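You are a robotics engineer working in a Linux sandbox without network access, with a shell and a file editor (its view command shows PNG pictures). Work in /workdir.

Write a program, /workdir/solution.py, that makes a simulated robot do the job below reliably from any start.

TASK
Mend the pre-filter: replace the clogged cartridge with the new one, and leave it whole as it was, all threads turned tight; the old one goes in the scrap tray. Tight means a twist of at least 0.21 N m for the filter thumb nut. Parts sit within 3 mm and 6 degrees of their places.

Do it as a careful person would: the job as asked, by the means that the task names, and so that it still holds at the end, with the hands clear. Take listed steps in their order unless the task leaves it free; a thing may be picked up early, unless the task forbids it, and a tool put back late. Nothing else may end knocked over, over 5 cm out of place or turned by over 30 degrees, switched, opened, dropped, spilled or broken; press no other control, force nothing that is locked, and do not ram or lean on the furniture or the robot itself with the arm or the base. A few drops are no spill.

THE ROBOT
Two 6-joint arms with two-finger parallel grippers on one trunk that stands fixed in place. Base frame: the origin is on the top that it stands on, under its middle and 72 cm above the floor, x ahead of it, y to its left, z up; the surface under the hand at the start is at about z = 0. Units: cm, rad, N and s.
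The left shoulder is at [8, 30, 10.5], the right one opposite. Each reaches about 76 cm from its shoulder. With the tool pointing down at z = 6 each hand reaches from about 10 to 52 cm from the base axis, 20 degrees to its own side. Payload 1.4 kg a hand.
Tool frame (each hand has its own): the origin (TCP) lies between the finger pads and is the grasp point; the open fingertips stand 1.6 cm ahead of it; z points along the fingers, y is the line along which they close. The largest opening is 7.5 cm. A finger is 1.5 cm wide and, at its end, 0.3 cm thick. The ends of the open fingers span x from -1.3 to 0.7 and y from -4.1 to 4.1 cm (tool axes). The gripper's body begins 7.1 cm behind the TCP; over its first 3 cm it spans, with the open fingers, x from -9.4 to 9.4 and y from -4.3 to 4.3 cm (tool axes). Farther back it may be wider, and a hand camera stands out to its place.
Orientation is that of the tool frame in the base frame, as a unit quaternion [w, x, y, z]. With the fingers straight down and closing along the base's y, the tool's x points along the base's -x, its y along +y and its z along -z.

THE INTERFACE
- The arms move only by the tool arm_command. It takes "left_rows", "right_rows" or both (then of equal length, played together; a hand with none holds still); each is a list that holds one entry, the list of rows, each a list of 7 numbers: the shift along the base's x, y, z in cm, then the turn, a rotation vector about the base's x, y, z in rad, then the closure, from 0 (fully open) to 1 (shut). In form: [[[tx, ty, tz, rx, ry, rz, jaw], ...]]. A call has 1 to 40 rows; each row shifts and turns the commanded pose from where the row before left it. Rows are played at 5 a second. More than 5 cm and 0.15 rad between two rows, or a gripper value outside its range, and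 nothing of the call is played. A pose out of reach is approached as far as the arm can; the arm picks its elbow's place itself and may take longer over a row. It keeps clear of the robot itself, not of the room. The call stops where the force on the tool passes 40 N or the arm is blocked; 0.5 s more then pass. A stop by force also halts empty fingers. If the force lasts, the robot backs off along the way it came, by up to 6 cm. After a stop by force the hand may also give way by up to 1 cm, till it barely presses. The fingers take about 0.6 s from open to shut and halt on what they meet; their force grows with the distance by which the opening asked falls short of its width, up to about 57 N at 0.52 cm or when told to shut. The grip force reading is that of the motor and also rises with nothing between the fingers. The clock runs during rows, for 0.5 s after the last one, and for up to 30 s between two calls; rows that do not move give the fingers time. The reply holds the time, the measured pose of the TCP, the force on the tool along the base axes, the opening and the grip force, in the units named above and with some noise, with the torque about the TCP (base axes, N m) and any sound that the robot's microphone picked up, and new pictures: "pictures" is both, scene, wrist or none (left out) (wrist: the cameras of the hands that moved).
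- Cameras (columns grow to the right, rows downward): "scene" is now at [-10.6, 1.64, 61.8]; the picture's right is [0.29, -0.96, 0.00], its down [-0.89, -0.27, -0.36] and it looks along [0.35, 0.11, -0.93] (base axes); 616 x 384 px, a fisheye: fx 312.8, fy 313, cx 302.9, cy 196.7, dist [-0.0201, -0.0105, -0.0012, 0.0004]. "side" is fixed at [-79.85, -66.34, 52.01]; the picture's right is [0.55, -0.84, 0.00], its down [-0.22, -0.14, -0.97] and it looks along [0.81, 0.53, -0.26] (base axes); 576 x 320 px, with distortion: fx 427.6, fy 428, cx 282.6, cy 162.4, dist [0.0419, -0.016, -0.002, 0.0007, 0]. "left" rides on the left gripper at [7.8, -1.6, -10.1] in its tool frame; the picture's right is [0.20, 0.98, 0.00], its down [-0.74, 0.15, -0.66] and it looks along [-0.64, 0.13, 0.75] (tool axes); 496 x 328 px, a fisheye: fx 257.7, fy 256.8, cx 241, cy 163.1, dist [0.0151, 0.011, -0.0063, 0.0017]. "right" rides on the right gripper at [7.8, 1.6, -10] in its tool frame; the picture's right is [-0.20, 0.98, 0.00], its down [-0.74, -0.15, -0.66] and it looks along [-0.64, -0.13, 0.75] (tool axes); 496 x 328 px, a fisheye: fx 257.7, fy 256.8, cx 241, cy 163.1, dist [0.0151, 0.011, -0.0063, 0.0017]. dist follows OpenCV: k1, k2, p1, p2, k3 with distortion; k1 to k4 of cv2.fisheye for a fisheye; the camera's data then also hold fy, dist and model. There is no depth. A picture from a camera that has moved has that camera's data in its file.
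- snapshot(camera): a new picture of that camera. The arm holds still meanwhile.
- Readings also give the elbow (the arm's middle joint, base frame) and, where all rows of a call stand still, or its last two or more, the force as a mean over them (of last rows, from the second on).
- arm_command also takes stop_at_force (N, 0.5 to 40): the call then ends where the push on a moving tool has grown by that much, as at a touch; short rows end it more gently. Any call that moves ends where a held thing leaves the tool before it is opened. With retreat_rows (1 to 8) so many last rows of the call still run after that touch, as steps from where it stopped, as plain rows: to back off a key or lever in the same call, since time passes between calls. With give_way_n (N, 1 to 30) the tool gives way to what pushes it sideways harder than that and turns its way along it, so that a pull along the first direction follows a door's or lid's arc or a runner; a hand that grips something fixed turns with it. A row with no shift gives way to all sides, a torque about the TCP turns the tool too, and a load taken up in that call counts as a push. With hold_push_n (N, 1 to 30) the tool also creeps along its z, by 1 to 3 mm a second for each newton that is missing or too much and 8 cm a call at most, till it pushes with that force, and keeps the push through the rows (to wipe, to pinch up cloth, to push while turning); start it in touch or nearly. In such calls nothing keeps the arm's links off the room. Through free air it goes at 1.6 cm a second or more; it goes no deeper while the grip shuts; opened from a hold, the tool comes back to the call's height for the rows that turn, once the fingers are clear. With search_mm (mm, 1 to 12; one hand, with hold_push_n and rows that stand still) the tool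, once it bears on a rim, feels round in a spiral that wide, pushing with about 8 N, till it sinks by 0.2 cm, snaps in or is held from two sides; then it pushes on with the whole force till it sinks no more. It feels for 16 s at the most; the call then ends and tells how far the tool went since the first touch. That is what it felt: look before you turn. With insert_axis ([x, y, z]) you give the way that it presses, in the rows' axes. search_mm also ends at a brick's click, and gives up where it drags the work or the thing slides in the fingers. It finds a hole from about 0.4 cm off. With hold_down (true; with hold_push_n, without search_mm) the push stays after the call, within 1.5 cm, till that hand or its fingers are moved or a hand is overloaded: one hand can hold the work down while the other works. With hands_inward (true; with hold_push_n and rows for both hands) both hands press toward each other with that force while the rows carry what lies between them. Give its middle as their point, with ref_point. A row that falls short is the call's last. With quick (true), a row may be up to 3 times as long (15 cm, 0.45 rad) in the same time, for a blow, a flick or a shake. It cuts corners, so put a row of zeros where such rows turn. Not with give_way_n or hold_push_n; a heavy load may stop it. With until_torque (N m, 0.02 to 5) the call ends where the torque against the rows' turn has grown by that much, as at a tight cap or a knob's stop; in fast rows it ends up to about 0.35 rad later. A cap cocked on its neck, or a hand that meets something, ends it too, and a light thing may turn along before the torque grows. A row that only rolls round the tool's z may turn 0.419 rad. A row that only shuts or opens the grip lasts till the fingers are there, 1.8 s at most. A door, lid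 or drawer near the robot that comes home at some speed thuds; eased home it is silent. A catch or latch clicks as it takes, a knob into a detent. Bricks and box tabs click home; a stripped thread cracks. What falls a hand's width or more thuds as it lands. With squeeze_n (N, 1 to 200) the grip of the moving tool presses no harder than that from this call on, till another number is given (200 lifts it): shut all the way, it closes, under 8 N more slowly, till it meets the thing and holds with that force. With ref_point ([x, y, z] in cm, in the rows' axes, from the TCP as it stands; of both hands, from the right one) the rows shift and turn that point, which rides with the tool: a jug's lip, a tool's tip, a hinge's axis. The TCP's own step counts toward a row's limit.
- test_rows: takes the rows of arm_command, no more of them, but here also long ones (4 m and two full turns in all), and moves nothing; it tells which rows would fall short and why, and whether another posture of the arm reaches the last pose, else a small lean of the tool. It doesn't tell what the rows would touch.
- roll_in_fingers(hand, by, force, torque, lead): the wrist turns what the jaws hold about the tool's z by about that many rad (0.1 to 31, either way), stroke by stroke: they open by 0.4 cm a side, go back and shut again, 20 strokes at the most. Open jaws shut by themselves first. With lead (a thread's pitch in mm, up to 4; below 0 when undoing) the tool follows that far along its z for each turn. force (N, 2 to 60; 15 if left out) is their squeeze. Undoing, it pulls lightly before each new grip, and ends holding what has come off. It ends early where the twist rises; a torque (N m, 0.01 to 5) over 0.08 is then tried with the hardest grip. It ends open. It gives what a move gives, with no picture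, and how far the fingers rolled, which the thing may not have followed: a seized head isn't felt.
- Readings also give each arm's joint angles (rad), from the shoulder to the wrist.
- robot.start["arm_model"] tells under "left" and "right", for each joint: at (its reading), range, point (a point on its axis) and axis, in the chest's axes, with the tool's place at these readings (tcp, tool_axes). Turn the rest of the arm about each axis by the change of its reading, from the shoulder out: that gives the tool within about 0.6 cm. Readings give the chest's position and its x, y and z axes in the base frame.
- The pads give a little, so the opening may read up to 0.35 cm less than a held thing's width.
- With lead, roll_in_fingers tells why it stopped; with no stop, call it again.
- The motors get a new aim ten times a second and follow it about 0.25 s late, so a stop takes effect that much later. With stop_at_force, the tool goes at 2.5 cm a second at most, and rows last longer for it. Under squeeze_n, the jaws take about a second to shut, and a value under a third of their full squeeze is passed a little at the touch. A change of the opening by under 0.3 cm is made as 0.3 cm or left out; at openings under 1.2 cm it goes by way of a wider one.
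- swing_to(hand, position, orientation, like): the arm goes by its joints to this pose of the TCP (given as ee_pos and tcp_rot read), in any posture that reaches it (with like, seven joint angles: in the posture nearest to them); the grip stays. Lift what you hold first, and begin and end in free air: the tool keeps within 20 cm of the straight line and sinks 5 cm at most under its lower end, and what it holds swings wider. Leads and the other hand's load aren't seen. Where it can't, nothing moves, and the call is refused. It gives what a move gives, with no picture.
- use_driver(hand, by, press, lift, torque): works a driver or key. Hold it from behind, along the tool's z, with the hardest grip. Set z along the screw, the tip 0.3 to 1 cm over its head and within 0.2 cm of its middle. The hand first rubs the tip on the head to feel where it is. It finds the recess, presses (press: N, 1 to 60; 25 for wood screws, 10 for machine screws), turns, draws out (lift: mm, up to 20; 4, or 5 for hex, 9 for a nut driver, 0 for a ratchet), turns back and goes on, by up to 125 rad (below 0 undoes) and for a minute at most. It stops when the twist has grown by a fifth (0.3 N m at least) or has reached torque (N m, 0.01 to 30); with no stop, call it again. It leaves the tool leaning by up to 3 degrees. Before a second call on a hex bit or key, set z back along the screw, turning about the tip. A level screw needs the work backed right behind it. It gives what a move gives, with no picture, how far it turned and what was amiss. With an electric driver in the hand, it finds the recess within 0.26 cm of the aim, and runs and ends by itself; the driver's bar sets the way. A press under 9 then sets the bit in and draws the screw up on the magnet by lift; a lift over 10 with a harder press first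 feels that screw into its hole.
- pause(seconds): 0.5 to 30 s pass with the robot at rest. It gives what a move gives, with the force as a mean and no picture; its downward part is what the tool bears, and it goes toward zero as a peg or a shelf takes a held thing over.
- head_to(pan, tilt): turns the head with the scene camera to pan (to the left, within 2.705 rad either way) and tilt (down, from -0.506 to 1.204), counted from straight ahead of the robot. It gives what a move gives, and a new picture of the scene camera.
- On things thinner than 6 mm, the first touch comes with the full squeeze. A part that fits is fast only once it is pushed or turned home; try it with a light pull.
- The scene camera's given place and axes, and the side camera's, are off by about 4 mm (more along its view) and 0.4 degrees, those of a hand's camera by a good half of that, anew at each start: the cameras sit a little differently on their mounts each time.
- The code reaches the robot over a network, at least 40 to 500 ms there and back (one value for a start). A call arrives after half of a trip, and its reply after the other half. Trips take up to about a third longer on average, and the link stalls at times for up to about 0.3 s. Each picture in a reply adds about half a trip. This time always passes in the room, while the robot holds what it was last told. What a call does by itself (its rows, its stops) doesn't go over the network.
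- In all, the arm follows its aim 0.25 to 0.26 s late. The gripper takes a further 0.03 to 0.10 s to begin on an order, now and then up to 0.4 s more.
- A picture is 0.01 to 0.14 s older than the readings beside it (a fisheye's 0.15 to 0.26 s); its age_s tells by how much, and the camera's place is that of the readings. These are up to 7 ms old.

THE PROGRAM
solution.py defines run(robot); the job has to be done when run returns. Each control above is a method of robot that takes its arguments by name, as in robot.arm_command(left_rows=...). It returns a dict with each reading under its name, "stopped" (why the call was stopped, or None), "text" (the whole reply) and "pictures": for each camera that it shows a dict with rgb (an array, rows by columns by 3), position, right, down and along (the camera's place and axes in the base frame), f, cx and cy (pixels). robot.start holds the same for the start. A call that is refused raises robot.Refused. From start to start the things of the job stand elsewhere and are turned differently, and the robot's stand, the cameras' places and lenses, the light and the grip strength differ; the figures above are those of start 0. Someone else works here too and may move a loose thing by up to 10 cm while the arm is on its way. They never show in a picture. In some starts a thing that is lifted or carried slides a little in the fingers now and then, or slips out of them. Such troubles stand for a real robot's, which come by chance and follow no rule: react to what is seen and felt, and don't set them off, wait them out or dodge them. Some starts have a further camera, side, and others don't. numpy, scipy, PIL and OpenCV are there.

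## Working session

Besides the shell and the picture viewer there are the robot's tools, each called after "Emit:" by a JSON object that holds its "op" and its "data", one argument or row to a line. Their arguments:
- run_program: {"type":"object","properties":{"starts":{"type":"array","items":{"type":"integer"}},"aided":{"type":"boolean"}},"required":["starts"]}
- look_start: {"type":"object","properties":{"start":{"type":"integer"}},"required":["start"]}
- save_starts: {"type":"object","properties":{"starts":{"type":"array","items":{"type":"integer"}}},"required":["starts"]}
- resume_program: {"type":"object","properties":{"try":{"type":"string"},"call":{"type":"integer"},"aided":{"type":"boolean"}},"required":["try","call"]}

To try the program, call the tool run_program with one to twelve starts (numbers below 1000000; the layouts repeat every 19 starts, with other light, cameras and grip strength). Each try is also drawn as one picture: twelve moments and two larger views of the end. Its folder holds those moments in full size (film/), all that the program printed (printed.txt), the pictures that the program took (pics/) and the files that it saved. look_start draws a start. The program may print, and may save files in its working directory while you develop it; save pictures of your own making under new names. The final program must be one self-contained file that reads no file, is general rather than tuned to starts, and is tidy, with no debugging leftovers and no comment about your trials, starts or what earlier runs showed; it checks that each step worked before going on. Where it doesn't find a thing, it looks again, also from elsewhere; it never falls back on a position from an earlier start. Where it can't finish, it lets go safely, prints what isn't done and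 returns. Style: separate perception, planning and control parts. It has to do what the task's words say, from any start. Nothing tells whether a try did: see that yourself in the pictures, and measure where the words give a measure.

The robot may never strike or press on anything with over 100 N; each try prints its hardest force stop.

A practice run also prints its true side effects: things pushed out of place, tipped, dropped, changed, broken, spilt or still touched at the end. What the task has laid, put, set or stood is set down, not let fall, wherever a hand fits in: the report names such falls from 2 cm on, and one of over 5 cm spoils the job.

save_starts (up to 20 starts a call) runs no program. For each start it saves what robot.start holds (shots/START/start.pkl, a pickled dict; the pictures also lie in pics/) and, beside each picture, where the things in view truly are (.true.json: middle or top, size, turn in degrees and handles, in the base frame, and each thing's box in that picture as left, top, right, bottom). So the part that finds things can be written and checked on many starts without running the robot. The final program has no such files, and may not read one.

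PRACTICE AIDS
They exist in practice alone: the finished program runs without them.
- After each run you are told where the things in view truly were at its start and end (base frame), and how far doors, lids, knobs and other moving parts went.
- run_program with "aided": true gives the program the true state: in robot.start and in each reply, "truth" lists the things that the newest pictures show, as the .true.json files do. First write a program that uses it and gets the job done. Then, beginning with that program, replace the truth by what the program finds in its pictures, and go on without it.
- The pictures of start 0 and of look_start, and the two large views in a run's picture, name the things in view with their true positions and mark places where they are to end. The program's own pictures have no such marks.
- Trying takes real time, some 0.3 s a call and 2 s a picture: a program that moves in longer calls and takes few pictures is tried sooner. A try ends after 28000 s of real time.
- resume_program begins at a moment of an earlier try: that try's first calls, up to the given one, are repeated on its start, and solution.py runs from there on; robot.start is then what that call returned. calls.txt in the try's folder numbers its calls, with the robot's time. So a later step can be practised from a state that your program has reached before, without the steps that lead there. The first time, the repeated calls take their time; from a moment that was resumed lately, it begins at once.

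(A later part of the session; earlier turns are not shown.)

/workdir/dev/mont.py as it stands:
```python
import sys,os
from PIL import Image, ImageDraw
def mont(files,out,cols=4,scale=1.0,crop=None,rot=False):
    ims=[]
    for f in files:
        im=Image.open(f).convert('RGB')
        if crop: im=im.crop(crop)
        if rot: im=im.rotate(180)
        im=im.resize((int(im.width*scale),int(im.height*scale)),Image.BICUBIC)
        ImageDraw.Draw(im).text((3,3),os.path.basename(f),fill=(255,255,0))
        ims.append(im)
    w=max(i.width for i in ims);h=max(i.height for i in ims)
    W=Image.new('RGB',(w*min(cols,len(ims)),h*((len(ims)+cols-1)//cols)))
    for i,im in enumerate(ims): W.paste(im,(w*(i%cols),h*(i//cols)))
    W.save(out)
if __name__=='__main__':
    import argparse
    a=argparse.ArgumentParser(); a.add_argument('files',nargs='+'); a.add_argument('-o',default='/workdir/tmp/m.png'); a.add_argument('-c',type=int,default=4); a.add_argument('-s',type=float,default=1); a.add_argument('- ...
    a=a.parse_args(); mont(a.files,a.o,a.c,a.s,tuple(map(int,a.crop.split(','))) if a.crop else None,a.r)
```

```bash
cd /workdir; cat dev/gauge.py | head -60; python3 -c "
import numpy as np
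np.set_printoptions(precision=4,suppress=True)
for s in (0,2): print(np.load(f'dev/cal_start{s}.npy'))"; python3 dev/mont.py -c 3 -s 3 --crop 130,85,350,205 runs/007_start0/pics/106_left.png runs/007_start0/pics/024_left.png runs/010_start0/pics/219_left.png shots/0/pics/000_right.png shots/2/pics/000_right.png shots/14/pics/000_left.png
```

```text
from edge import *
import pickle,sys
from PIL import Image
np.set_printoptions(linewidth=200,suppress=True,precision=3)
run=sys.argv[1]
V,X,obs,mask=pickle.load(open(f'../tmp/sfm_{run}.pkl','rb')); P,R,X=pickle.load(open(f'../tmp/ba_{run}.pkl','rb'))
C=[Cam(r['pictures']['left']) for r in V]
log=pickle.load(open(f'../runs/{run}/log.pkl','rb')); T={x['name']:x for x in log[0]['truth'] if 'centre' in x}
o=np.array(T['filter cover']['centre'][:2]); yaw=np.radians(T['filter cover']['yaw']); nc=np.array(T['new cartridge']['centre'][:2])
def ring(c,r,z,flat=None,n=60):
    a=np.linspace(0,2*np.pi,n,endpoint=False); p=np.c_[r*np.cos(a),r*np.sin(a)]
    if flat: p[:,1]=np.clip(p[:,1],-flat,flat)
    return np.c_[p@Rz(yaw)[:2,:2].T+c,np.full(n,z)]
# dims
D0=dict(cr=2.9,cf=3.5,c0=10.2,c1=11.1,kr=0.9,k1=13.7,kt=0.5,k2=14.1,nr=1.8,nx=nc[0],ny=nc[1])
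names=list(D0)
def shapes(d):
    return [np.vstack([ring(o,d['cr'],d['c0'],d['cf']),ring(o,d['cr'],d['c1'],d['cf'])]),
            np.vstack([ring(o,d['kr'],12.4),ring(o,d['kr'],d['k1']),ring(o,d['kt'],d['k2'])]),
            ring(np.array([d['nx'],d['ny']]),d['nr'],6.5)]
def pose(x,i):
    Rg=Rot.from_rotvec(x[3:6]).as_matrix(); return Rg@((P[i]-P.mean(0))*(1+x[6]))+P.mean(0)+x[:3],Rg@R[i]
def pts(x):
    Rg=Rot.from_rotvec(x[3:6]).as_matrix(); return ((X-P.mean(0))*(1+x[6]))@Rg.T+P.mean(0)+x[:3]
def hull(uv):
    h=cv2.convexHull(uv.astype(np.float32),returnPoints=False).ravel(); out=[]
    for a,b in zip(h,np.roll(h,-1)):
        L=np.linalg.norm(uv[a]-uv[b]); t=(uv[b]-uv[a])/L
        for s in (np.arange(int(L/3)+1)+0.5)/(int(L/3)+1): out.append((a,b,s,t[1],-t[0]))
    return np.array(out)
x=np.r_[np.zeros(6),0.015,[D0[k] for k in names]]
cnt=np.bincount(obs[:,1].astype(int))
F=[c.rgb.astype(np.float32) for c in C]
for it,half in enumerate([25,20,15,10,6,4,3,3,3,3,3,3]):
    d=dict(zip(names,x[7:])); S=shapes(d); M=[]
    for i,c in enumerate(C):
        p,Rr=pose(x,i); U=[c.proj(s,p,Rr) for s in S]
        for k in range(3):
            h=hull(U[k]); a=h[:,0].astype(int); b=h[:,1].astype(int); s=h[:,2:3]; n=h[:,3:]; uv=U[k][a]*(1-s)+U[k][b]*s
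            ok=(uv[:,0]>3)&(uv[:,1]>3)&(uv[:,0]<492)&(uv[:,1]<324)
            ok&=mask[np.clip(uv[:,1].astype(int),0,327),np.clip(uv[:,0].astype(int),0,495)]>0
            if k<2:
                oh=cv2.convexHull(U[1-k].astype(np.float32)); ok&=np.array([cv2.pointPolygonTest(oh,tuple(map(float,u)),True)<-2 for u in uv])
            if k==2 and it<4: continue
            if k==2: half=[15,10,6,4,3,3,3,3][it-4]
            ss,pr=profile(F[i],uv,n,half); g=gaussian_filter1d(pr,1.5,axis=1,order=1)
            g=g[...,0]-g[...,2] if k<2 else -g.sum(-1)
            off,st=peak(ss,g); ok&=st>2
            if ok.sum(): M.append((i,k,a[ok],b[ok],s[ok],n[ok],(uv+n*off[:,None])[ok]))
    Xw=pts(x); tab=(np.abs(Xw[:,2])<max(0.5,half/8))&(cnt>=6)&(np.linalg.norm(Xw[:,:2]-o,axis=1)<35)
    def res(x):
        S=shapes(dict(zip(names,x[7:]))); out=[]
        for i,k,a,b,s,n,t in M:
            p,Rr=pose(x,i); out.append(((C[i].proj(S[k][a]*(1-s)+S[k][b]*s,p,Rr)-t)*n).sum(1))
        w=np.array([1,1,1,1000,1,1,1,1,1,1000,1000.])*(3 if it>4 else 300)
        return np.r_[np.concatenate(out),pts(x)[tab,2]*3,(x[7:]-[D0[k] for k in names])*w,x[6]*(3000 if it<4 else 0),x[3:6]*(300 if it<4 else 10)]
    def res2(y):
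        z=x.copy(); z[free]=y; return res(z)
    free=np.arange(3) if it<2 else np.arange(5) if it<4 else np.arange(7) if it<8 else np.arange(len(x))
    f=least_squares(res2,x[free],loss='cauchy',f_scale=max(0.5,half/8),max_nfev=15); x[free]=f.x
[ 1.0668  0.3998 -0.7757 -0.0018 -0.0187  0.0139  0.0058 -0.0088  0.06
 -0.0418  0.011   0.1495  0.1871 -0.4288  0.0011 -0.0012 -0.0011]
[ 0.4487 -0.0099 -0.3186 -0.0028 -0.0232 -0.0051  0.006   0.0129  0.0026
  0.012  -0.0018  0.3818 -0.0001 -0.3701 -0.0061 -0.0022 -0.0002]
```

View /workdir/tmp/m.png

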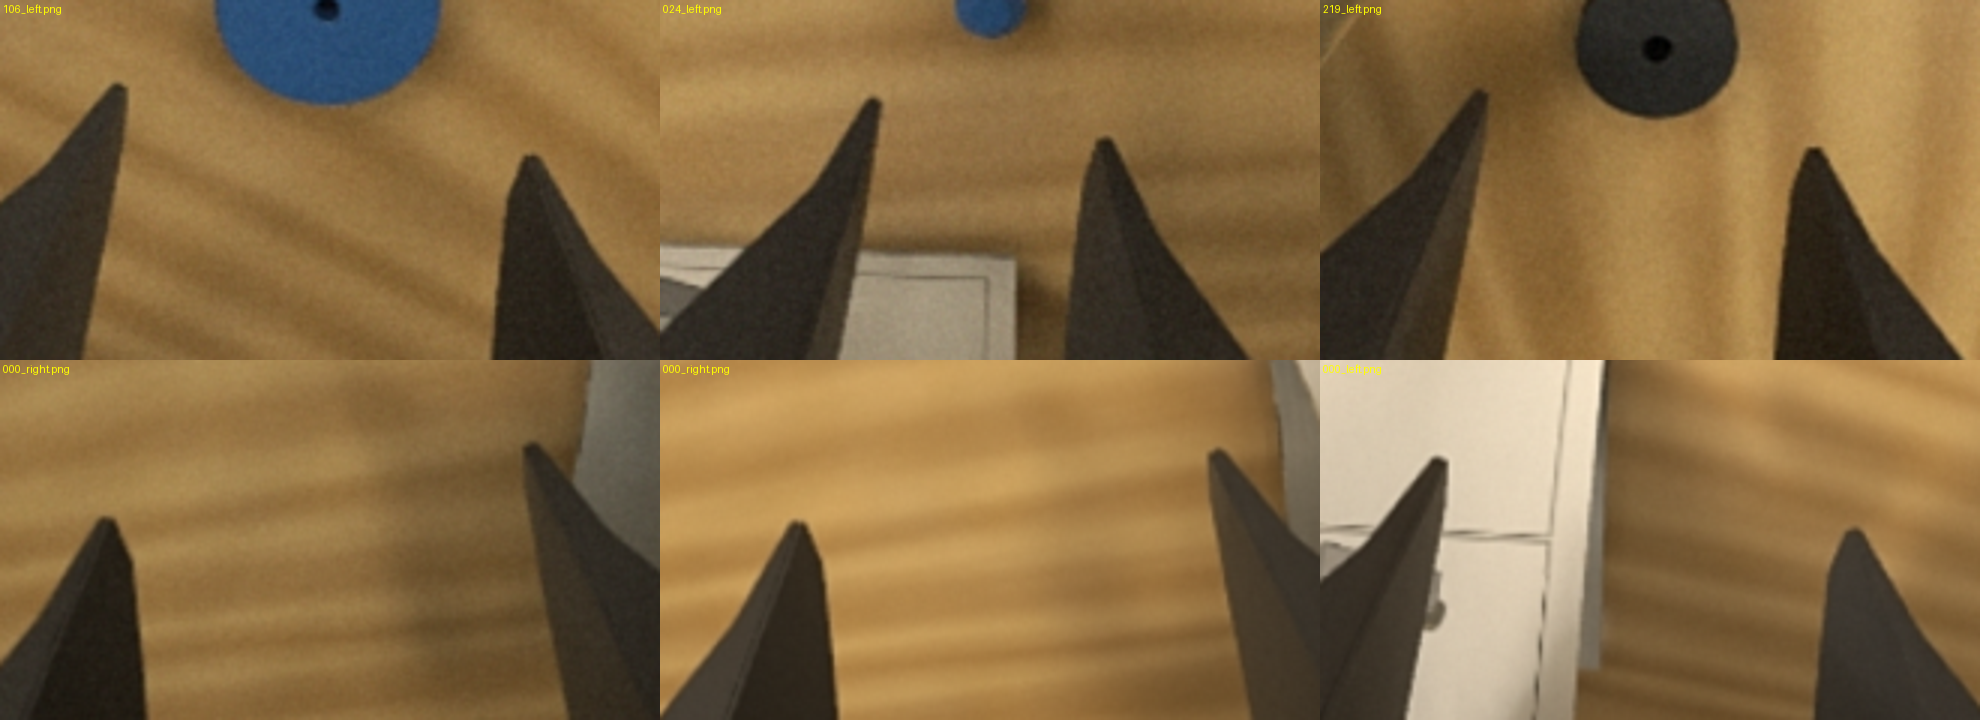

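```bash
cd /workdir; ls; ls dev runs; wc -l dev/*.py; cat dev/lib2.py
```

```text
dev
pics
runs
shots
solution.py
start0
tmp
dev:
__pycache__
a1.py
ba.py
cal_start0.npy
cal_start2.npy
cam.py
edge.py
em.py
em2.py
em3.py
exp.py
gauge.py
kin.py
lib.py
lib2.py
mont.py
o1.py
sfm.py

runs:
002_start0
003_start0
003_start17
003_start2
004_start0
005_start0
005_start2
006_start0
006_start2
006_start3
007_start0
007_start2
008_start12
008_start3
009_start0
010_start0
011_start0
012_start0
   12 dev/a1.py
   32 dev/ba.py
   23 dev/cam.py
   25 dev/edge.py
   37 dev/em.py
   34 dev/em2.py
   23 dev/em3.py
   49 dev/exp.py
   70 dev/gauge.py
   30 dev/kin.py
   81 dev/lib.py
  115 dev/lib2.py
   19 dev/mont.py
   17 dev/o1.py
   52 dev/sfm.py
  619 total
import numpy as np, pickle, time, os
from scipy.spatial.transform import Rotation as Rot
from kin import Kin, IDX, DOWN
from cam import q2R
np.set_printoptions(linewidth=200,suppress=True,precision=2)
NUT='filter thumb nut';BASE='water filter base';COVER='filter cover';BAR='filter barrel';SEAL='cartridge seal';OLD='clogged cartridge';NEW='new cartridge';CAP='rod cap';SCRAP='scrap tray';TRAY='blue cartridge tray'
Z=np.array([0,0,1.])
def rv(w): return Rot.from_rotvec(w).as_matrix()
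def lg(R): return Rot.from_matrix(R).as_rotvec()
def tool(yaw,pitch=0,roll=0): return rv([0,0,yaw])@rv([0,-pitch,0])@DOWN@rv([0,0,roll])
def J(w): return float(np.clip(1-w/7.5,0,1))
FR=np.array([6,10,16,11,8,7])*1e-3
TAU=np.array([0,0,0,.09,.09,.09])
BL=np.array([2.8,.6,.6,1.7,2,3.5])*1e-3
def extra(r): return [l for l in r['text'].split('\n') if not l.startswith(('left_','right_','chest','head pan','time')) and 'joints allow' not in l]
def T(r): return {x['name']:x for x in r.get('truth',[]) if 'centre' in x}
def brief(r,*names):
    t=T(r); print('      ',' | '.join(f"{n.split()[-1]} {t[n]['centre']} {t[n].get('yaw')} t{t[n].get('tilt')}" for n in names if n in t))
class Arm:
    def __init__(s,robot,side,log):
        st=robot.start; s.robot=robot; s.side=side; s.log=log
        s.k=Kin(st['arm_model'][side],np.array(st['chest position']))
        s.x=np.zeros(17); s.b=np.zeros(6); s.q=s.angles(st); s.r=st
        s.cmd=s.k.fk(s.q); s.jaw=0.; s.lead=np.zeros(6); s.bias=np.zeros(6); s.fr=FR.copy(); s.mem={}
    def state(s): return pickle.dumps({k:v for k,v in s.__dict__.items() if k not in('robot','log','r')})
    def angles(s,r):
        q=np.array(r[s.side+'_joint angles'])[IDX]; p,R,P,A=s.k.chain(q)
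        Jm=np.vstack([np.cross(A,p-P).T/.006,A.T/.0009,np.eye(6)/.0006])
        e=np.r_[(r[s.side+'_ee_pos']-p)/.006,lg(q2R(r[s.side+'_tcp_rot'])@R.T)/.0009,np.zeros(6)]
        return q+np.linalg.lstsq(Jm,e,rcond=None)[0]
    def true(s,q):
        p,R=s.k.fk(q+np.r_[0,s.x[6:11]]); G=rv(s.x[3:6]); o=s.k.pt[0]
        return G@(p-o)+o+s.x[:3],G@R
    def pose(s): return s.true(s.q-s.b)
    def az(s,p): return np.arctan2(p[1]-s.k.pt[0][1],p[0]-s.k.pt[0][0])
    def ik(s,p,R,q0):
        G=rv(s.x[3:6]); o=s.k.pt[0]; d=np.r_[0,s.x[6:11]]
        q,e,m=s.k.ik(G.T@(p-o-s.x[:3])+o,G.T@R,q0+d); return q-d
    def take(s,r,what=''):
        q=s.angles(r); s.b=np.clip(s.b+q-s.q,-BL,BL); s.q=q; s.r=r
        r['q']=q; r['b']=s.b.copy(); r['jaw']=s.jaw; r['side']=s.side; r['what']=what; r['cmd']=s.cmd; r['pose']=s.pose(); s.log.append(r)
        return r
    def show(s,goal=None):
        r=s.r; p,R=s.pose(); d=s.side; r['state']=s.state()
        e='' if goal is None else f'err {np.round((p-goal[0])*10,1)} {np.round(np.degrees(lg(R@goal[1].T)),1)}'
        print(f"#{len(s.log)-1} t={r['time']} {r['what']} p {p} {e} F {r[d+'_contact_force']} T {r[d+'_ft_torque']} w {r[d+'_grip_width']} gf {r[d+'_grip_force']}",*extra(r))
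    def send(s,steps,what='',pic=None,**kw):
        """steps: (p,R,jaw) in the read frame"""
        rows=[]; p0,R0=s.cmd; start=s.cmd; lim=(14,.44) if kw.get('quick') else (4.8,.145)
        for p,R,j in steps:
            d=p-p0; a=lg(R@R0.T); n=int(max(1,np.ceil(np.linalg.norm(d)/lim[0]),np.ceil(np.linalg.norm(a)/lim[1])))
            rows+=[[*map(float,d/n),*map(float,a/n),float(j)]]*n; p0,R0=p,R
        while rows:
            k=dict(kw)
            if pic and len(rows)<=40: k['pictures']=pic
            r=s.robot.arm_command(**{s.side+'_rows':[rows[:40]]},**k); rows=rows[40:]
            short='as far as the arm can' in r['text']
            if r['stopped'] or short: break
        s.jaw=j; s.cmd=(p0,R0); s.take(r,what)
        if r['stopped'] or 'hold_push_n' in kw or 'give_way_n' in kw: s.cmd=s.k.fk(s.q); s.lead[:]=0; s.lost=True
        if short: s.show(); raise RuntimeError('short')
        return r
    def plan(s,path,jaw,q=None):
        q=s.q-s.b if q is None else q; Q=[q]; steps=[]
        for p,R in path: Q.append(s.ik(p,R,Q[-1]))
        for i in range(1,len(Q)):
            q=Q[i]; s.lead=np.clip(s.lead+(q-Q[i-1])/.0015,-1,1)
            v=(Q[i+1]-Q[i-1])/.4 if i+1<len(Q) else 0
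            steps.append((*s.k.fk(q+s.bias+s.lead*(s.fr+BL)+v*TAU),jaw))
        m=np.minimum(q-s.k.rng[:,0],s.k.rng[:,1]-q)
        if m.min()<0.02: print('  near limit',m)
        return steps,q
    def go(s,p,R,v=2.5,w=0.12,jaw=None,still=0,learn=True,quiet=False,**kw):
        p=np.array(p,float); p0,R0=s.pose(); d=p-p0; a=lg(R@R0.T); q0=s.q.copy(); jaw=s.jaw if jaw is None else jaw
        n=int(max(1,np.ceil(np.linalg.norm(d)/v),np.ceil(np.linalg.norm(a)/w)))
        ts=list(np.arange(1,n+1)/n)
        if np.linalg.norm(d)/n>0.6: ts=ts[:-1]+[1-0.35/n,1-0.1/n,1]
        steps,q=s.plan([(p0+t*d,rv(t*a)@R0) for t in ts],jaw)
        r=s.send(steps+steps[-1:]*still,**kw); r['goal']=(p,R); e=q-(s.q-s.b); r['qerr']=e*1000; r['lead']=s.lead.copy(); r['dq']=s.q-q0
        if learn and not r['stopped']:
            g=(np.abs(s.q-q0)>.01)*np.clip(e,-.01,.01); s.bias+=.25*g; s.fr+=.1*g*s.lead
        if not quiet: s.show((p,R))
        return r
    def travel(s,p,R,**kw):
        p0,R0=s.pose(); c=s.k.pt[0]*[1,1,0]; a0,a1=s.az(p0),s.az(p); u0=rv(-a0*Z)@(p0-c); u1=rv(-a1*Z)@(p-c)
        S0=rv(-a0*Z)@R0; w=lg(rv(-a1*Z)@R@S0.T)
        n=int(max(2,np.ceil((abs(a1-a0)*max(u0[0],u1[0])+np.linalg.norm(u1-u0))/2.8),np.ceil((abs(a1-a0)+np.linalg.norm(w))/.125)))
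        ts=list(np.arange(1,n)/n)+[1-.35/n,1-.1/n,1]
        path=[(c+rv((a0+t*(a1-a0))*Z)@(u0+t*(u1-u0)),rv((a0+t*(a1-a0))*Z)@rv(t*w)@S0) for t in ts]
        jaw=kw.pop('jaw',None); steps,q=s.plan(path,s.jaw if jaw is None else jaw); r=s.send(steps,what='travel',**kw); s.show((p,R)); return r
    def settle(s,p,R,tol=.05,tries=6,wz=.3):
        kap=np.full(6,.8); last=None
        for i in range(tries):
            e=(p-s.pose()[0])*[1,1,wz]
            if np.linalg.norm(e)<tol: break
            q=s.q-s.b; dq=s.ik(p,R,q)-q; on=np.abs(dq)>.0012; sg=np.sign(dq)*on
            if last is not None: kap=np.where(sg==last,kap+.15,.8)
            last=sg; s.lead=sg*1.
            r=s.send([(*s.k.fk(q+dq*on+s.bias+sg*(s.fr*kap+BL)+s.b*~on),s.jaw)],what='settle'); s.show((p,R))
    def grip(s,width,still=1,what='grip',**kw):
        r=s.send([(*s.cmd,J(width))]*still,what=what,**kw); s.show(); return r
    def roll(s,p,yaw0,yaw1,width,dz=0,n=10,pre=1,**kw):
        ts=np.cumsum(np.r_[.4,np.ones(n-1),.5,.1]); ts/=ts[-1]
        steps,q=s.plan([(p+dz*t*Z,tool(yaw0+t*(yaw1-yaw0))) for t in ts],J(width))
        r=s.send([(*s.cmd,J(width))]*pre+steps,what='roll',quick=True,**kw); s.show((p+dz*Z,tool(yaw1))); return r
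    def snap(s,what='snap'):
        r=s.send([(*s.cmd,s.jaw)],what=what,pic='wrist'); s.show(); return r
    def sync(s):
        p,R=s.k.fk(s.q); qq=Rot.from_matrix(R).as_quat()
        r=s.robot.swing_to(hand=s.side,position=[float(x) for x in p],orientation=[float(qq[3]),*map(float,qq[:3])])
        s.cmd=(p,R); s.lead[:]=0; s.take(r,'sync'); s.show()
def resume(robot,path):
    old=pickle.load(open(path,'rb')); n=max(i for i,r in enumerate(old) if abs(r['time']-robot.start['time'])<0.051 and 'state' in r)
    log=old[:n+1]; A=Arm.__new__(Arm); A.__dict__.update(pickle.loads(log[-1]['state'])); A.robot=robot; A.log=log; A.r=log[-1]
    return A,log
```

```bash
cd /workdir; cat dev/kin.py dev/cam.py dev/edge.py dev/exp.py; cat solution.py; cat dev/mont.py
```

```text
import numpy as np
from scipy.spatial.transform import Rotation as Rot
IDX=[0,1,3,4,5,6]
class Kin:
    def __init__(s, model, chest):
        s.at=np.array(model['at'])[IDX]; s.rng=np.array(model['range'])[IDX]
        s.pt=np.array(model['point'])[IDX]+chest; ax=np.array(model['axis'])[IDX]; s.ax=ax/np.linalg.norm(ax,axis=1)[:,None]
        s.tcp=np.array(model['tcp'])+chest
        s.R0=Rot.from_matrix(np.array(model['tool_axes']).T).as_matrix()
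    def chain(s,q):
        R=np.eye(3); t=np.zeros(3); P=[];A=[]
        for i in range(6):
            P.append(R@s.pt[i]+t); A.append(R@s.ax[i])
            Ri=Rot.from_rotvec(s.ax[i]*(q[i]-s.at[i])).as_matrix()
            t=t+R@(s.pt[i]-Ri@s.pt[i]); R=R@Ri
        return R@s.tcp+t, R@s.R0, np.array(P), np.array(A)
    def fk(s,q): return s.chain(q)[:2]
    def ik(s,p,R,q0=None,it=60):
        q=np.array(s.at if q0 is None else q0,float)
        for _ in range(it):
            pp,RR,P,A=s.chain(q)
            e=np.r_[p-pp,20*Rot.from_matrix(R@RR.T).as_rotvec()]
            if np.linalg.norm(e)<1e-3: break
            J=np.vstack([np.cross(A,pp-P).T,20*A.T])
            dq=np.linalg.solve(J.T@J+0.5*np.eye(6),J.T@e)
            q=q+dq*min(1,0.4/np.abs(dq).max())
        return q,np.linalg.norm(e),np.min(np.minimum(q-s.rng[:,0],s.rng[:,1]-q))
DOWN=np.diag([-1.,1,-1])
def tool(yaw,pitch=0):
    return Rot.from_euler('z',yaw).as_matrix()@Rot.from_euler('y',-pitch).as_matrix()@DOWN
import numpy as np, cv2
from scipy.spatial.transform import Rotation as Rot
def q2R(q): return Rot.from_quat([q[1],q[2],q[3],q[0]]).as_matrix()
class Cam:
    def __init__(s,p):
        s.pos=np.array(p['position'],float); s.R=Rot.from_matrix(np.array([p['right'],p['down'],p['along']],float).T).as_matrix()
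        s.f=np.array([p['f'],p.get('fy',p['f'])]); s.c=np.array([p['cx'],p['cy']]); s.k=np.array(p['dist'],float); s.rgb=p.get('rgb')
    def proj(s,X,pos=None,R=None):
        return s.projc((np.asarray(X)-(s.pos if pos is None else pos))@(s.R if R is None else R))
    def projc(s,Y):
        r=np.hypot(Y[...,0],Y[...,1])+1e-12; t=np.arctan2(r,Y[...,2]); t2=t*t; k=s.k
        d=t*(1+t2*(k[0]+t2*(k[1]+t2*(k[2]+t2*k[3]))))
        return Y[...,:2]*(d/r)[...,None]*s.f+s.c
    def rayc(s,uv):
        m=(np.asarray(uv,float)-s.c)/s.f; d=np.linalg.norm(m,axis=-1)+1e-12; t=d.copy(); k=s.k
        for _ in range(8):
            t2=t*t; t=d/(1+t2*(k[0]+t2*(k[1]+t2*(k[2]+t2*k[3]))))
        return np.concatenate([m*(np.sin(t)/d)[...,None],np.cos(t)[...,None]],-1)
    def ray(s,uv): return s.rayc(uv)@s.R.T
def circle(c,r,z,n=72):
    a=np.linspace(0,2*np.pi,n,endpoint=False); return np.c_[c[0]+r*np.cos(a),c[1]+r*np.sin(a),np.full(n,z)]
def draw(im,uv,S,col=(255,0,0),closed=True):
    cv2.polylines(im,[np.round(((uv+0.5)*S-0.5)*16).astype(np.int32)],closed,col,1,cv2.LINE_AA,4)
from cam import *
from scipy.ndimage import map_coordinates, gaussian_filter1d
from scipy.optimize import least_squares
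def Rz(a): return Rot.from_euler('z',a).as_matrix()
def hit_cyl(o,X,c,r,z0,z1):
    d=X-o; oc=o[:2]-np.array(c[:2]); a=(d[:,:2]**2).sum(1)+1e-12; b=d[:,:2]@oc; cc=oc@oc-r*r
    disc=b*b-a*cc; s=np.sqrt(np.maximum(disc,0)); t0=(-b-s)/a; t1=(-b+s)/a
    dz=np.where(np.abs(d[:,2])<1e-9,1e-9,d[:,2]); ta=(z0-o[2])/dz; tb=(z1-o[2])/dz
    lo=np.maximum(np.maximum(t0,np.minimum(ta,tb)),0); hi=np.minimum(np.minimum(t1,np.maximum(ta,tb)),0.995)
    return (disc>0)&(lo<hi)
def hit_box(o,X,c,yaw,lo,hi):
    R=Rz(yaw); oo=(o-[c[0],c[1],0])@R; d=(X-o)@R; d=np.where(np.abs(d)<1e-9,1e-9,d)
    ta=(np.array(lo)-oo)/d; tb=(np.array(hi)-oo)/d
    return np.maximum(np.minimum(ta,tb).max(1),0)<np.minimum(np.maximum(ta,tb).min(1),0.995)
def profile(img,uv,n,half,step=0.5):
    s=np.arange(-half,half+1e-6,step); t=np.c_[-n[:,1],n[:,0]]
    out=0
    for k in (-1,0,1):
        P=(uv[:,None]+s[None,:,None]*n[:,None]+k*t[:,None]).astype(np.float32)
        out=out+cv2.remap(img,P[...,0],P[...,1],cv2.INTER_CUBIC,borderMode=cv2.BORDER_REPLICATE)
    return s,out/3
def peak(s,g):
    i=np.clip(g.argmax(1),1,len(s)-2); k=np.arange(len(g)); a,b,c=g[k,i-1],g[k,i],g[k,i+1]
    den=a-2*b+c; off=np.where(den<-1e-9,0.5*(a-c)/np.where(den<-1e-9,den,-1),0)
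    return s[i]+np.clip(off,-1,1)*(s[1]-s[0]),b
from lib2 import *
spots={CAP:(30,22),NUT:(30,30),COVER:(29,38),BAR:(21,42),SEAL:(12,46)}
class X:
    def __init__(s,robot,path):
        s.A,s.log=resume(robot,path); s.t=T(s.log[0]); s.robot=robot
        s.o=np.array([14.1,8.5,0]) if s.t[BASE]['centre'][0]<15 else np.array([17.25,9.57,0])
    def where(s,n):
        for r in s.log[::-1]:
            if n in T(r): return np.array(T(r)[n]['centre'])*[1,1,0]
    def base(s):
        c=s.where(BASE)
        if np.abs(c-s.o).max()>.07: s.o[:]=c; print('base moved',s.o)
    def put(s,name,foot,pitch,wopen,sp=None,floor=0):
        A=s.A; h=A.pose()[0][2]; sp=np.array([*spots[name],0.]) if sp is None else sp; R=tool(A.az(sp),pitch)
        A.travel(sp+h*Z,R); A.go(sp+(floor+foot+1.2)*Z,R); A.snap('carry '+name); brief(A.r,name)
        A.go(sp+(floor+foot-.15)*Z,R,v=.3,learn=False); brief(A.r,name)
        A.mem[name]=A.pose(); A.grip(wopen,3); brief(A.r,name)
        A.go(sp+10.5*Z,R); A.snap('stashed '+name); brief(A.r,name)
        A.go(sp+16*Z,R)
    def pick(s,name,c,zg,R,wopen,wshut,zup,zover=16):
        A=s.A; A.travel(c+zover*Z,R,jaw=J(wopen)); A.go(c+(zg+5)*Z,R); A.snap('over '+name)
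        A.go(c+(zg+1)*Z,R); A.go(c+zg*Z,R,v=.4); A.settle(c+zg*Z,R,.07,wz=1)
        A.grip(0,6,squeeze_n=wshut); p,Rt=A.pose(); A.snap('held '+name); brief(A.r,name,BASE)
        A.go(c+(zg+2.5)*Z,R,v=.5,learn=False); brief(A.r,name,BASE)
        A.go(c+zup*Z,R,v=1,learn=False); A.snap('lifted '+name); brief(A.r,name,BASE)
        return p[2]
    def thread(s,name,foot,zin,zend,pitch,wopen,off=(0,0,0)):
        A=s.A; s.base(); o=s.o+off; R=tool(A.az(o),pitch)
        A.travel(o+max(13.1+foot+.8,A.pose()[0][2])*Z,R)
        A.go(o+(zin+foot+.3)*Z,R,v=.8); A.settle(o+(zin+foot+.3)*Z,R,.05); A.snap('before '+name); brief(A.r,name,BASE)
        A.go(o+(zin+foot-.5)*Z,R,v=.2,learn=False); brief(A.r,name,BASE)
        if A.pose()[0][2]-(zin+foot-.5)>.3: 
            print('BLOCKED')
            if not s.search(name,foot,zin): return False
            o=A.pose()[0]*[1,1,0]
        if zin-zend>2: A.go(o+(zend+foot+1)*Z,R,v=.6,learn=False); brief(A.r,name,BASE)
        A.go(o+(zend+foot-.25)*Z,R,v=.25,learn=False); A.snap('seated '+name); brief(A.r,name,BASE)
        if wopen:
            A.grip(wopen,3); brief(A.r,name,BASE); A.go(o+16.3*Z,R); A.snap('after '+name); brief(A.r,name,BASE)
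        return True
    def search(s,name,foot,zin,push=4,mm=5):
        A=s.A
        A.send([(*A.cmd,A.jaw)]*3,what='search',hold_push_n=push,search_mm=mm,insert_axis=[0,0,-1]); A.show(); brief(A.r,name,BASE)
        A.sync()
        return A.pose()[0][2]<zin+foot-.15
    def save(s): pickle.dump(s.log,open('log.pkl','wb'))
def park(robot):
    B=Arm(robot,'right',[]); a=-1.2
    B.travel(np.array([6+22*np.cos(a),-30+22*np.sin(a),20]),tool(a,.35))
import sys; sys.path.insert(0,'/workdir/dev')
from exp import *
def run(robot):
    x=X(robot,f'/workdir/runs/011_start0/log.pkl'); A=x.A
    try:
        o=x.o; az=A.az(o); h=1.7; z=13.45; y=az
        A.grip(4.4)
        for i in range(16):
            x.base()
            A.roll(o+z*Z,y,az+h,4.4,n=9,pre=0); A.grip(0,1,squeeze_n=12)
            r=A.roll(o+(z-.1)*Z,az+h,az-h,0,dz=-.055,n=12,pre=0,until_torque=.2); brief(r,NUT,BASE,COVER); y=az-h; z=max(z-.055,12.95)
            if r['stopped']:
                A.sync(); R=A.pose()[1]; y=az+(np.arctan2(-R[1,0],-R[0,0])-az+np.pi)%(2*np.pi)-np.pi
                if T(r)[NUT]['centre'][2]<11.8: break
            A.grip(4.4)
        A.grip(4.4); A.roll(o+z*Z,y,az+.3,4.4,n=8,pre=0); A.settle(o+z*Z,tool(az+.3),.07,wz=1); A.snap('tight?')
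        A.grip(0,1,squeeze_n=40); p,R=A.cmd
        for k in range(1,14):
            y=az+.3-.02*k
            steps,q=A.plan([(o+z*Z,tool(y))],1.,q=None if k==1 else q); r=A.send(steps*3,what='twist'); A.show((o+z*Z,tool(y))); brief(r,NUT,BASE,COVER)
            if abs(r['left_ft_torque'][2])>.6: break
        A.grip(4.4); A.go(o+16*Z,tool(az)); A.snap('tightened'); brief(A.r,NUT,BASE,COVER)
        c=x.where(CAP); z=x.pick(CAP,c,1.95,tool(A.az(c)),4,30,15.7)
        x.base(); R=tool(az); A.travel(o+15.7*Z,R); A.go(o+(13.1+z+.2)*Z,R); A.settle(o+(13.1+z+.2)*Z,R); A.snap('before cap'); brief(A.r,CAP,BASE)
        p=o+(13.1+z+.2)*Z; q=None
        for k in range(1,12):
            steps,q=A.plan([(p-(.3*k-.15)*Z,R),(p-.3*k*Z,R)],1.,q=q); r=A.send(steps,what='press'); A.show((p-.3*k*Z,R)); brief(r,CAP,BASE)
            if r['left_contact_force'][2]>24 or r['stopped']: break
        A.snap('cap on'); A.go(A.pose()[0],R); A.grip(4); A.go(o+16.4*Z,R); A.snap('end'); brief(A.r,CAP,NUT,BASE)
    finally: x.save()
import sys,os
from PIL import Image, ImageDraw
def mont(files,out,cols=4,scale=1.0,crop=None,rot=False):
    ims=[]
    for f in files:
        im=Image.open(f).convert('RGB')
        if crop: im=im.crop(crop)
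        if rot: im=im.rotate(180)
        im=im.resize((int(im.width*scale),int(im.height*scale)),Image.BICUBIC)
        ImageDraw.Draw(im).text((3,3),os.path.basename(f),fill=(255,255,0))
        ims.append(im)
    w=max(i.width for i in ims);h=max(i.height for i in ims)
    W=Image.new('RGB',(w*min(cols,len(ims)),h*((len(ims)+cols-1)//cols)))
    for i,im in enumerate(ims): W.paste(im,(w*(i%cols),h*(i//cols)))
    W.save(out)
if __name__=='__main__':
    import argparse
    a=argparse.ArgumentParser(); a.add_argument('files',nargs='+'); a.add_argument('-o',default='/workdir/tmp/m.png'); a.add_argument('-c',type=int,default=4); a.add_argument('-s',type=float,default=1); a.add_argument('--crop'); a.add_argument('-r',action='store_true')
    a=a.parse_args(); mont(a.files,a.o,a.c,a.s,tuple(map(int,a.crop.split(','))) if a.crop else None,a.r)
```

```bash
cd /workdir; ls runs/007_start0/pics | head -80; ls runs/012_start0 runs/012_start0/pics | head -50; python - <<'E'
import pickle,sys
sys.path.insert(0,'dev')
L=pickle.load(open('runs/012_start0/log.pkl','rb'))
for i,r in enumerate(L):
    if r.get('pictures'): print(i,r.get('what'),list(r['pictures']),r.get('pose',[None])[0],r['left_grip_width'])
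E
```

```text
000_left.json
000_left.png
000_right.json
000_right.png
000_scene.json
000_scene.png
000_side.json
000_side.png
005_left.json
005_left.png
011_left.json
011_left.png
015_left.json
015_left.png
019_left.json
019_left.png
024_left.json
024_left.png
075_left.json
075_left.png
077_left.json
077_left.png
081_left.json
081_left.png
086_left.json
086_left.png
089_left.json
089_left.png
094_left.json
094_left.png
097_left.json
097_left.png
101_left.json
101_left.png
106_left.json
106_left.png
110_left.json
110_left.png
115_left.json
115_left.png
119_left.json
119_left.png
123_left.json
123_left.png
127_left.json
127_left.png
131_left.json
131_left.png
140_left.json
140_left.png
144_left.json
144_left.png
147_left.json
147_left.png
154_left.json
154_left.png
158_left.json
158_left.png
168_left.json
168_left.png
171_left.json
171_left.png
175_left.json
175_left.png
180_left.json
180_left.png
183_left.json
183_left.png
runs/012_start0:
calls.txt
film
film.png
log.pkl
pics
printed.txt
solution.py

runs/012_start0/pics:
339_left.json
339_left.png
401_left.json
401_left.png
419_left.json
419_left.png
422_left.json
422_left.png
432_left.json
432_left.png
435_left.json
435_left.png
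445_left.json
445_left.png
457_left.json
457_left.png
461_left.json
461_left.png
0 None ['scene', 'right', 'left', 'side'] None 7.5
4 over rod cap ['left'] [14.00023486  8.56405728 16.40839233] 4.0
9 held rod cap ['left'] [14.0663772   8.55360901 14.38819801] 1.69
12 lifted rod cap ['left'] [14.08406973  8.5949577  16.06054108] 1.69
15 carry rod cap ['left'] [29.92025011 21.93944988  3.11441442] 1.69
19 stashed rod cap ['left'] [29.96244058 21.9871471   9.26963554] 3.99
56 held nut ['left'] [14.14555123  8.46669973 13.61537869] 2.86
58 lifted nut ['left'] [14.02769995  8.64340544 15.71064787] 2.86
61 carry filter thumb nut ['left'] [30.18552461 30.30828689  3.03973349] 2.86
65 stashed filter thumb nut ['left'] [30.09841056 30.01578006  9.41164229] 4.96
68 over filter cover ['left'] [14.07505394  8.46735521 16.22540013] 7.46
72 held filter cover ['left'] [14.06784891  8.49588351 11.85699403] 5.54
75 lifted filter cover ['left'] [14.02784852  8.71914781 16.0663049 ] 5.54
78 carry filter cover ['left'] [29.00937738 37.97462731  3.4233361 ] 5.54
82 stashed filter cover ['left'] [28.95493083 37.94736965  9.37478335] 7.5
85 over filter barrel ['left'] [14.1957128   8.76460739 16.07562873] 7.5
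90 held filter barrel ['left'] [14.1043688   8.51684926  9.16114712] 5.38
93 lifted filter barrel ['left'] [14.22249603  8.63046797 19.93251793] 5.38
96 carry filter barrel ['left'] [20.95514608 42.17317272  7.40489259] 5.38
100 stashed filter barrel ['left'] [21.10017607 42.03309834  9.53905012] 7.48
103 over cartridge seal ['left'] [14.20938663  8.74214335 16.48332391] 5.98
112 held cartridge seal ['left'] [14.10063902  8.56407982 10.82072484] 3.58
115 lifted cartridge seal ['left'] [14.08310975  8.64594492 15.70497618] 3.58
118 carry cartridge seal ['left'] [11.98750472 46.076451    2.89682366] 3.58
122 stashed cartridge seal ['left'] [11.95624332 45.87799572 10.55654086] 5.98
126 over clogged cartridge ['left'] [13.98029346  8.51249573 13.35140001] 5.98
136 held clogged cartridge ['left'] [14.07495484  8.59469727  8.04055132] 3.42
139 lifted clogged cartridge ['left'] [14.17127619  8.53633907 18.95800427] 3.42
142 carry clogged cartridge ['left'] [ 21.79686475 -17.22113536   6.05371675] 3.42
146 stashed clogged cartridge ['left'] [ 22.06408053 -17.33051771  11.37536753] 6.01
149 rod ['left'] [14.24224995  8.39532758 19.94090083] 6.01
152 over new cartridge ['left'] [19.99256489 23.47533923 10.3358979 ] 6.01
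158 held new cartridge ['left'] [19.81825627 23.61957632  5.32651769] 3.25
161 lifted new cartridge ['left'] [19.86759877 23.67540759 16.70778829] 3.25
169 before new cartridge ['left'] [14.12412776  8.53096004 18.1389558 ] 3.25
173 seated new cartridge ['left'] [14.09296215  8.43578382  7.79666432] 3.25
176 after new cartridge ['left'] [14.08055283  8.56252764 15.98766838] 5.96
179 over cartridge seal ['left'] [12.20221352 45.91785476  6.76180214] 5.96
186 held cartridge seal ['left'] [12.28201487 45.92437927  1.890001  ] 3.52
189 lifted cartridge seal ['left'] [12.35756377 45.71948769 15.73468917] 3.52
198 before cartridge seal ['left'] [14.07440926  8.58088754 15.19566563] 3.52
205 before cartridge seal ['left'] [14.13529024  8.38822436 15.25672867] 3.52
211 seated cartridge seal ['left'] [14.57544349  7.82296349 10.74293526] 3.45
214 after cartridge seal ['left'] [14.4229893   8.37244175 16.61199426] 5.96
217 over filter barrel ['left'] [21.07688909 41.89645309 11.37739771] 7.46
224 held filter barrel ['left'] [21.11026747 41.82676553  6.10028036] 5.38
227 lifted filter barrel ['left'] [21.34597245 41.84118943 19.9867238 ] 5.38
230 before filter barrel ['left'] [14.08481543  8.50270273 16.55621898] 5.38
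234 seated filter barrel ['left'] [14.12364679  8.22775284  9.444031  ] 5.38
237 after filter barrel ['left'] [14.0444433   8.58007313 16.38210112] 7.48
240 over filter cover ['left'] [29.31096979 38.04491675  7.2446591 ] 7.48
245 held filter cover ['left'] [29.09599438 37.83820456  2.23217763] 5.5
248 lifted filter cover ['left'] [28.9486293  37.76183659 15.92830327] 5.5
257 before filter cover ['left'] [14.25492667  8.65262633 15.58070968] 5.5
261 seated filter cover ['left'] [14.22766857  8.57913024 11.72690771] 5.47
264 after filter cover ['left'] [14.32312087  8.65924867 16.40878341] 7.47
267 over filter thumb nut ['left'] [30.19212056 30.10350315  6.92359597] 4.96
273 held filter thumb nut ['left'] [30.22621039 30.0436831   1.92196998] 2.9
276 lifted filter thumb nut ['left'] [30.24312578 29.98377782 15.65342113] 2.9
285 before filter thumb nut ['left'] [13.97397315  8.64796205 15.38296893] 2.9
288 seated filter thumb nut ['left'] [14.06498912  8.45804282 13.55212953] 2.88
346 tight? ['left'] [14.08481583  8.47617699 12.84950556] 4.37
363 tightened ['left'] [14.08138254  8.5412176  15.87045752] 4.37
366 over rod cap ['left'] [29.95993488 21.91613522  6.68806674] 3.98
376 held rod cap ['left'] [29.97867796 22.06724157  1.93436736] 1.69
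379 lifted rod cap ['left'] [29.96875836 21.99943801 15.65870758] 1.69
388 before cap ['left'] [14.15116737  8.45842096 15.20053876] 1.69
400 cap on ['left'] [13.96705711  8.56959681 14.17027989] 1.69
404 end ['left'] [13.9518223   8.51451104 16.29043716] 3.99
```

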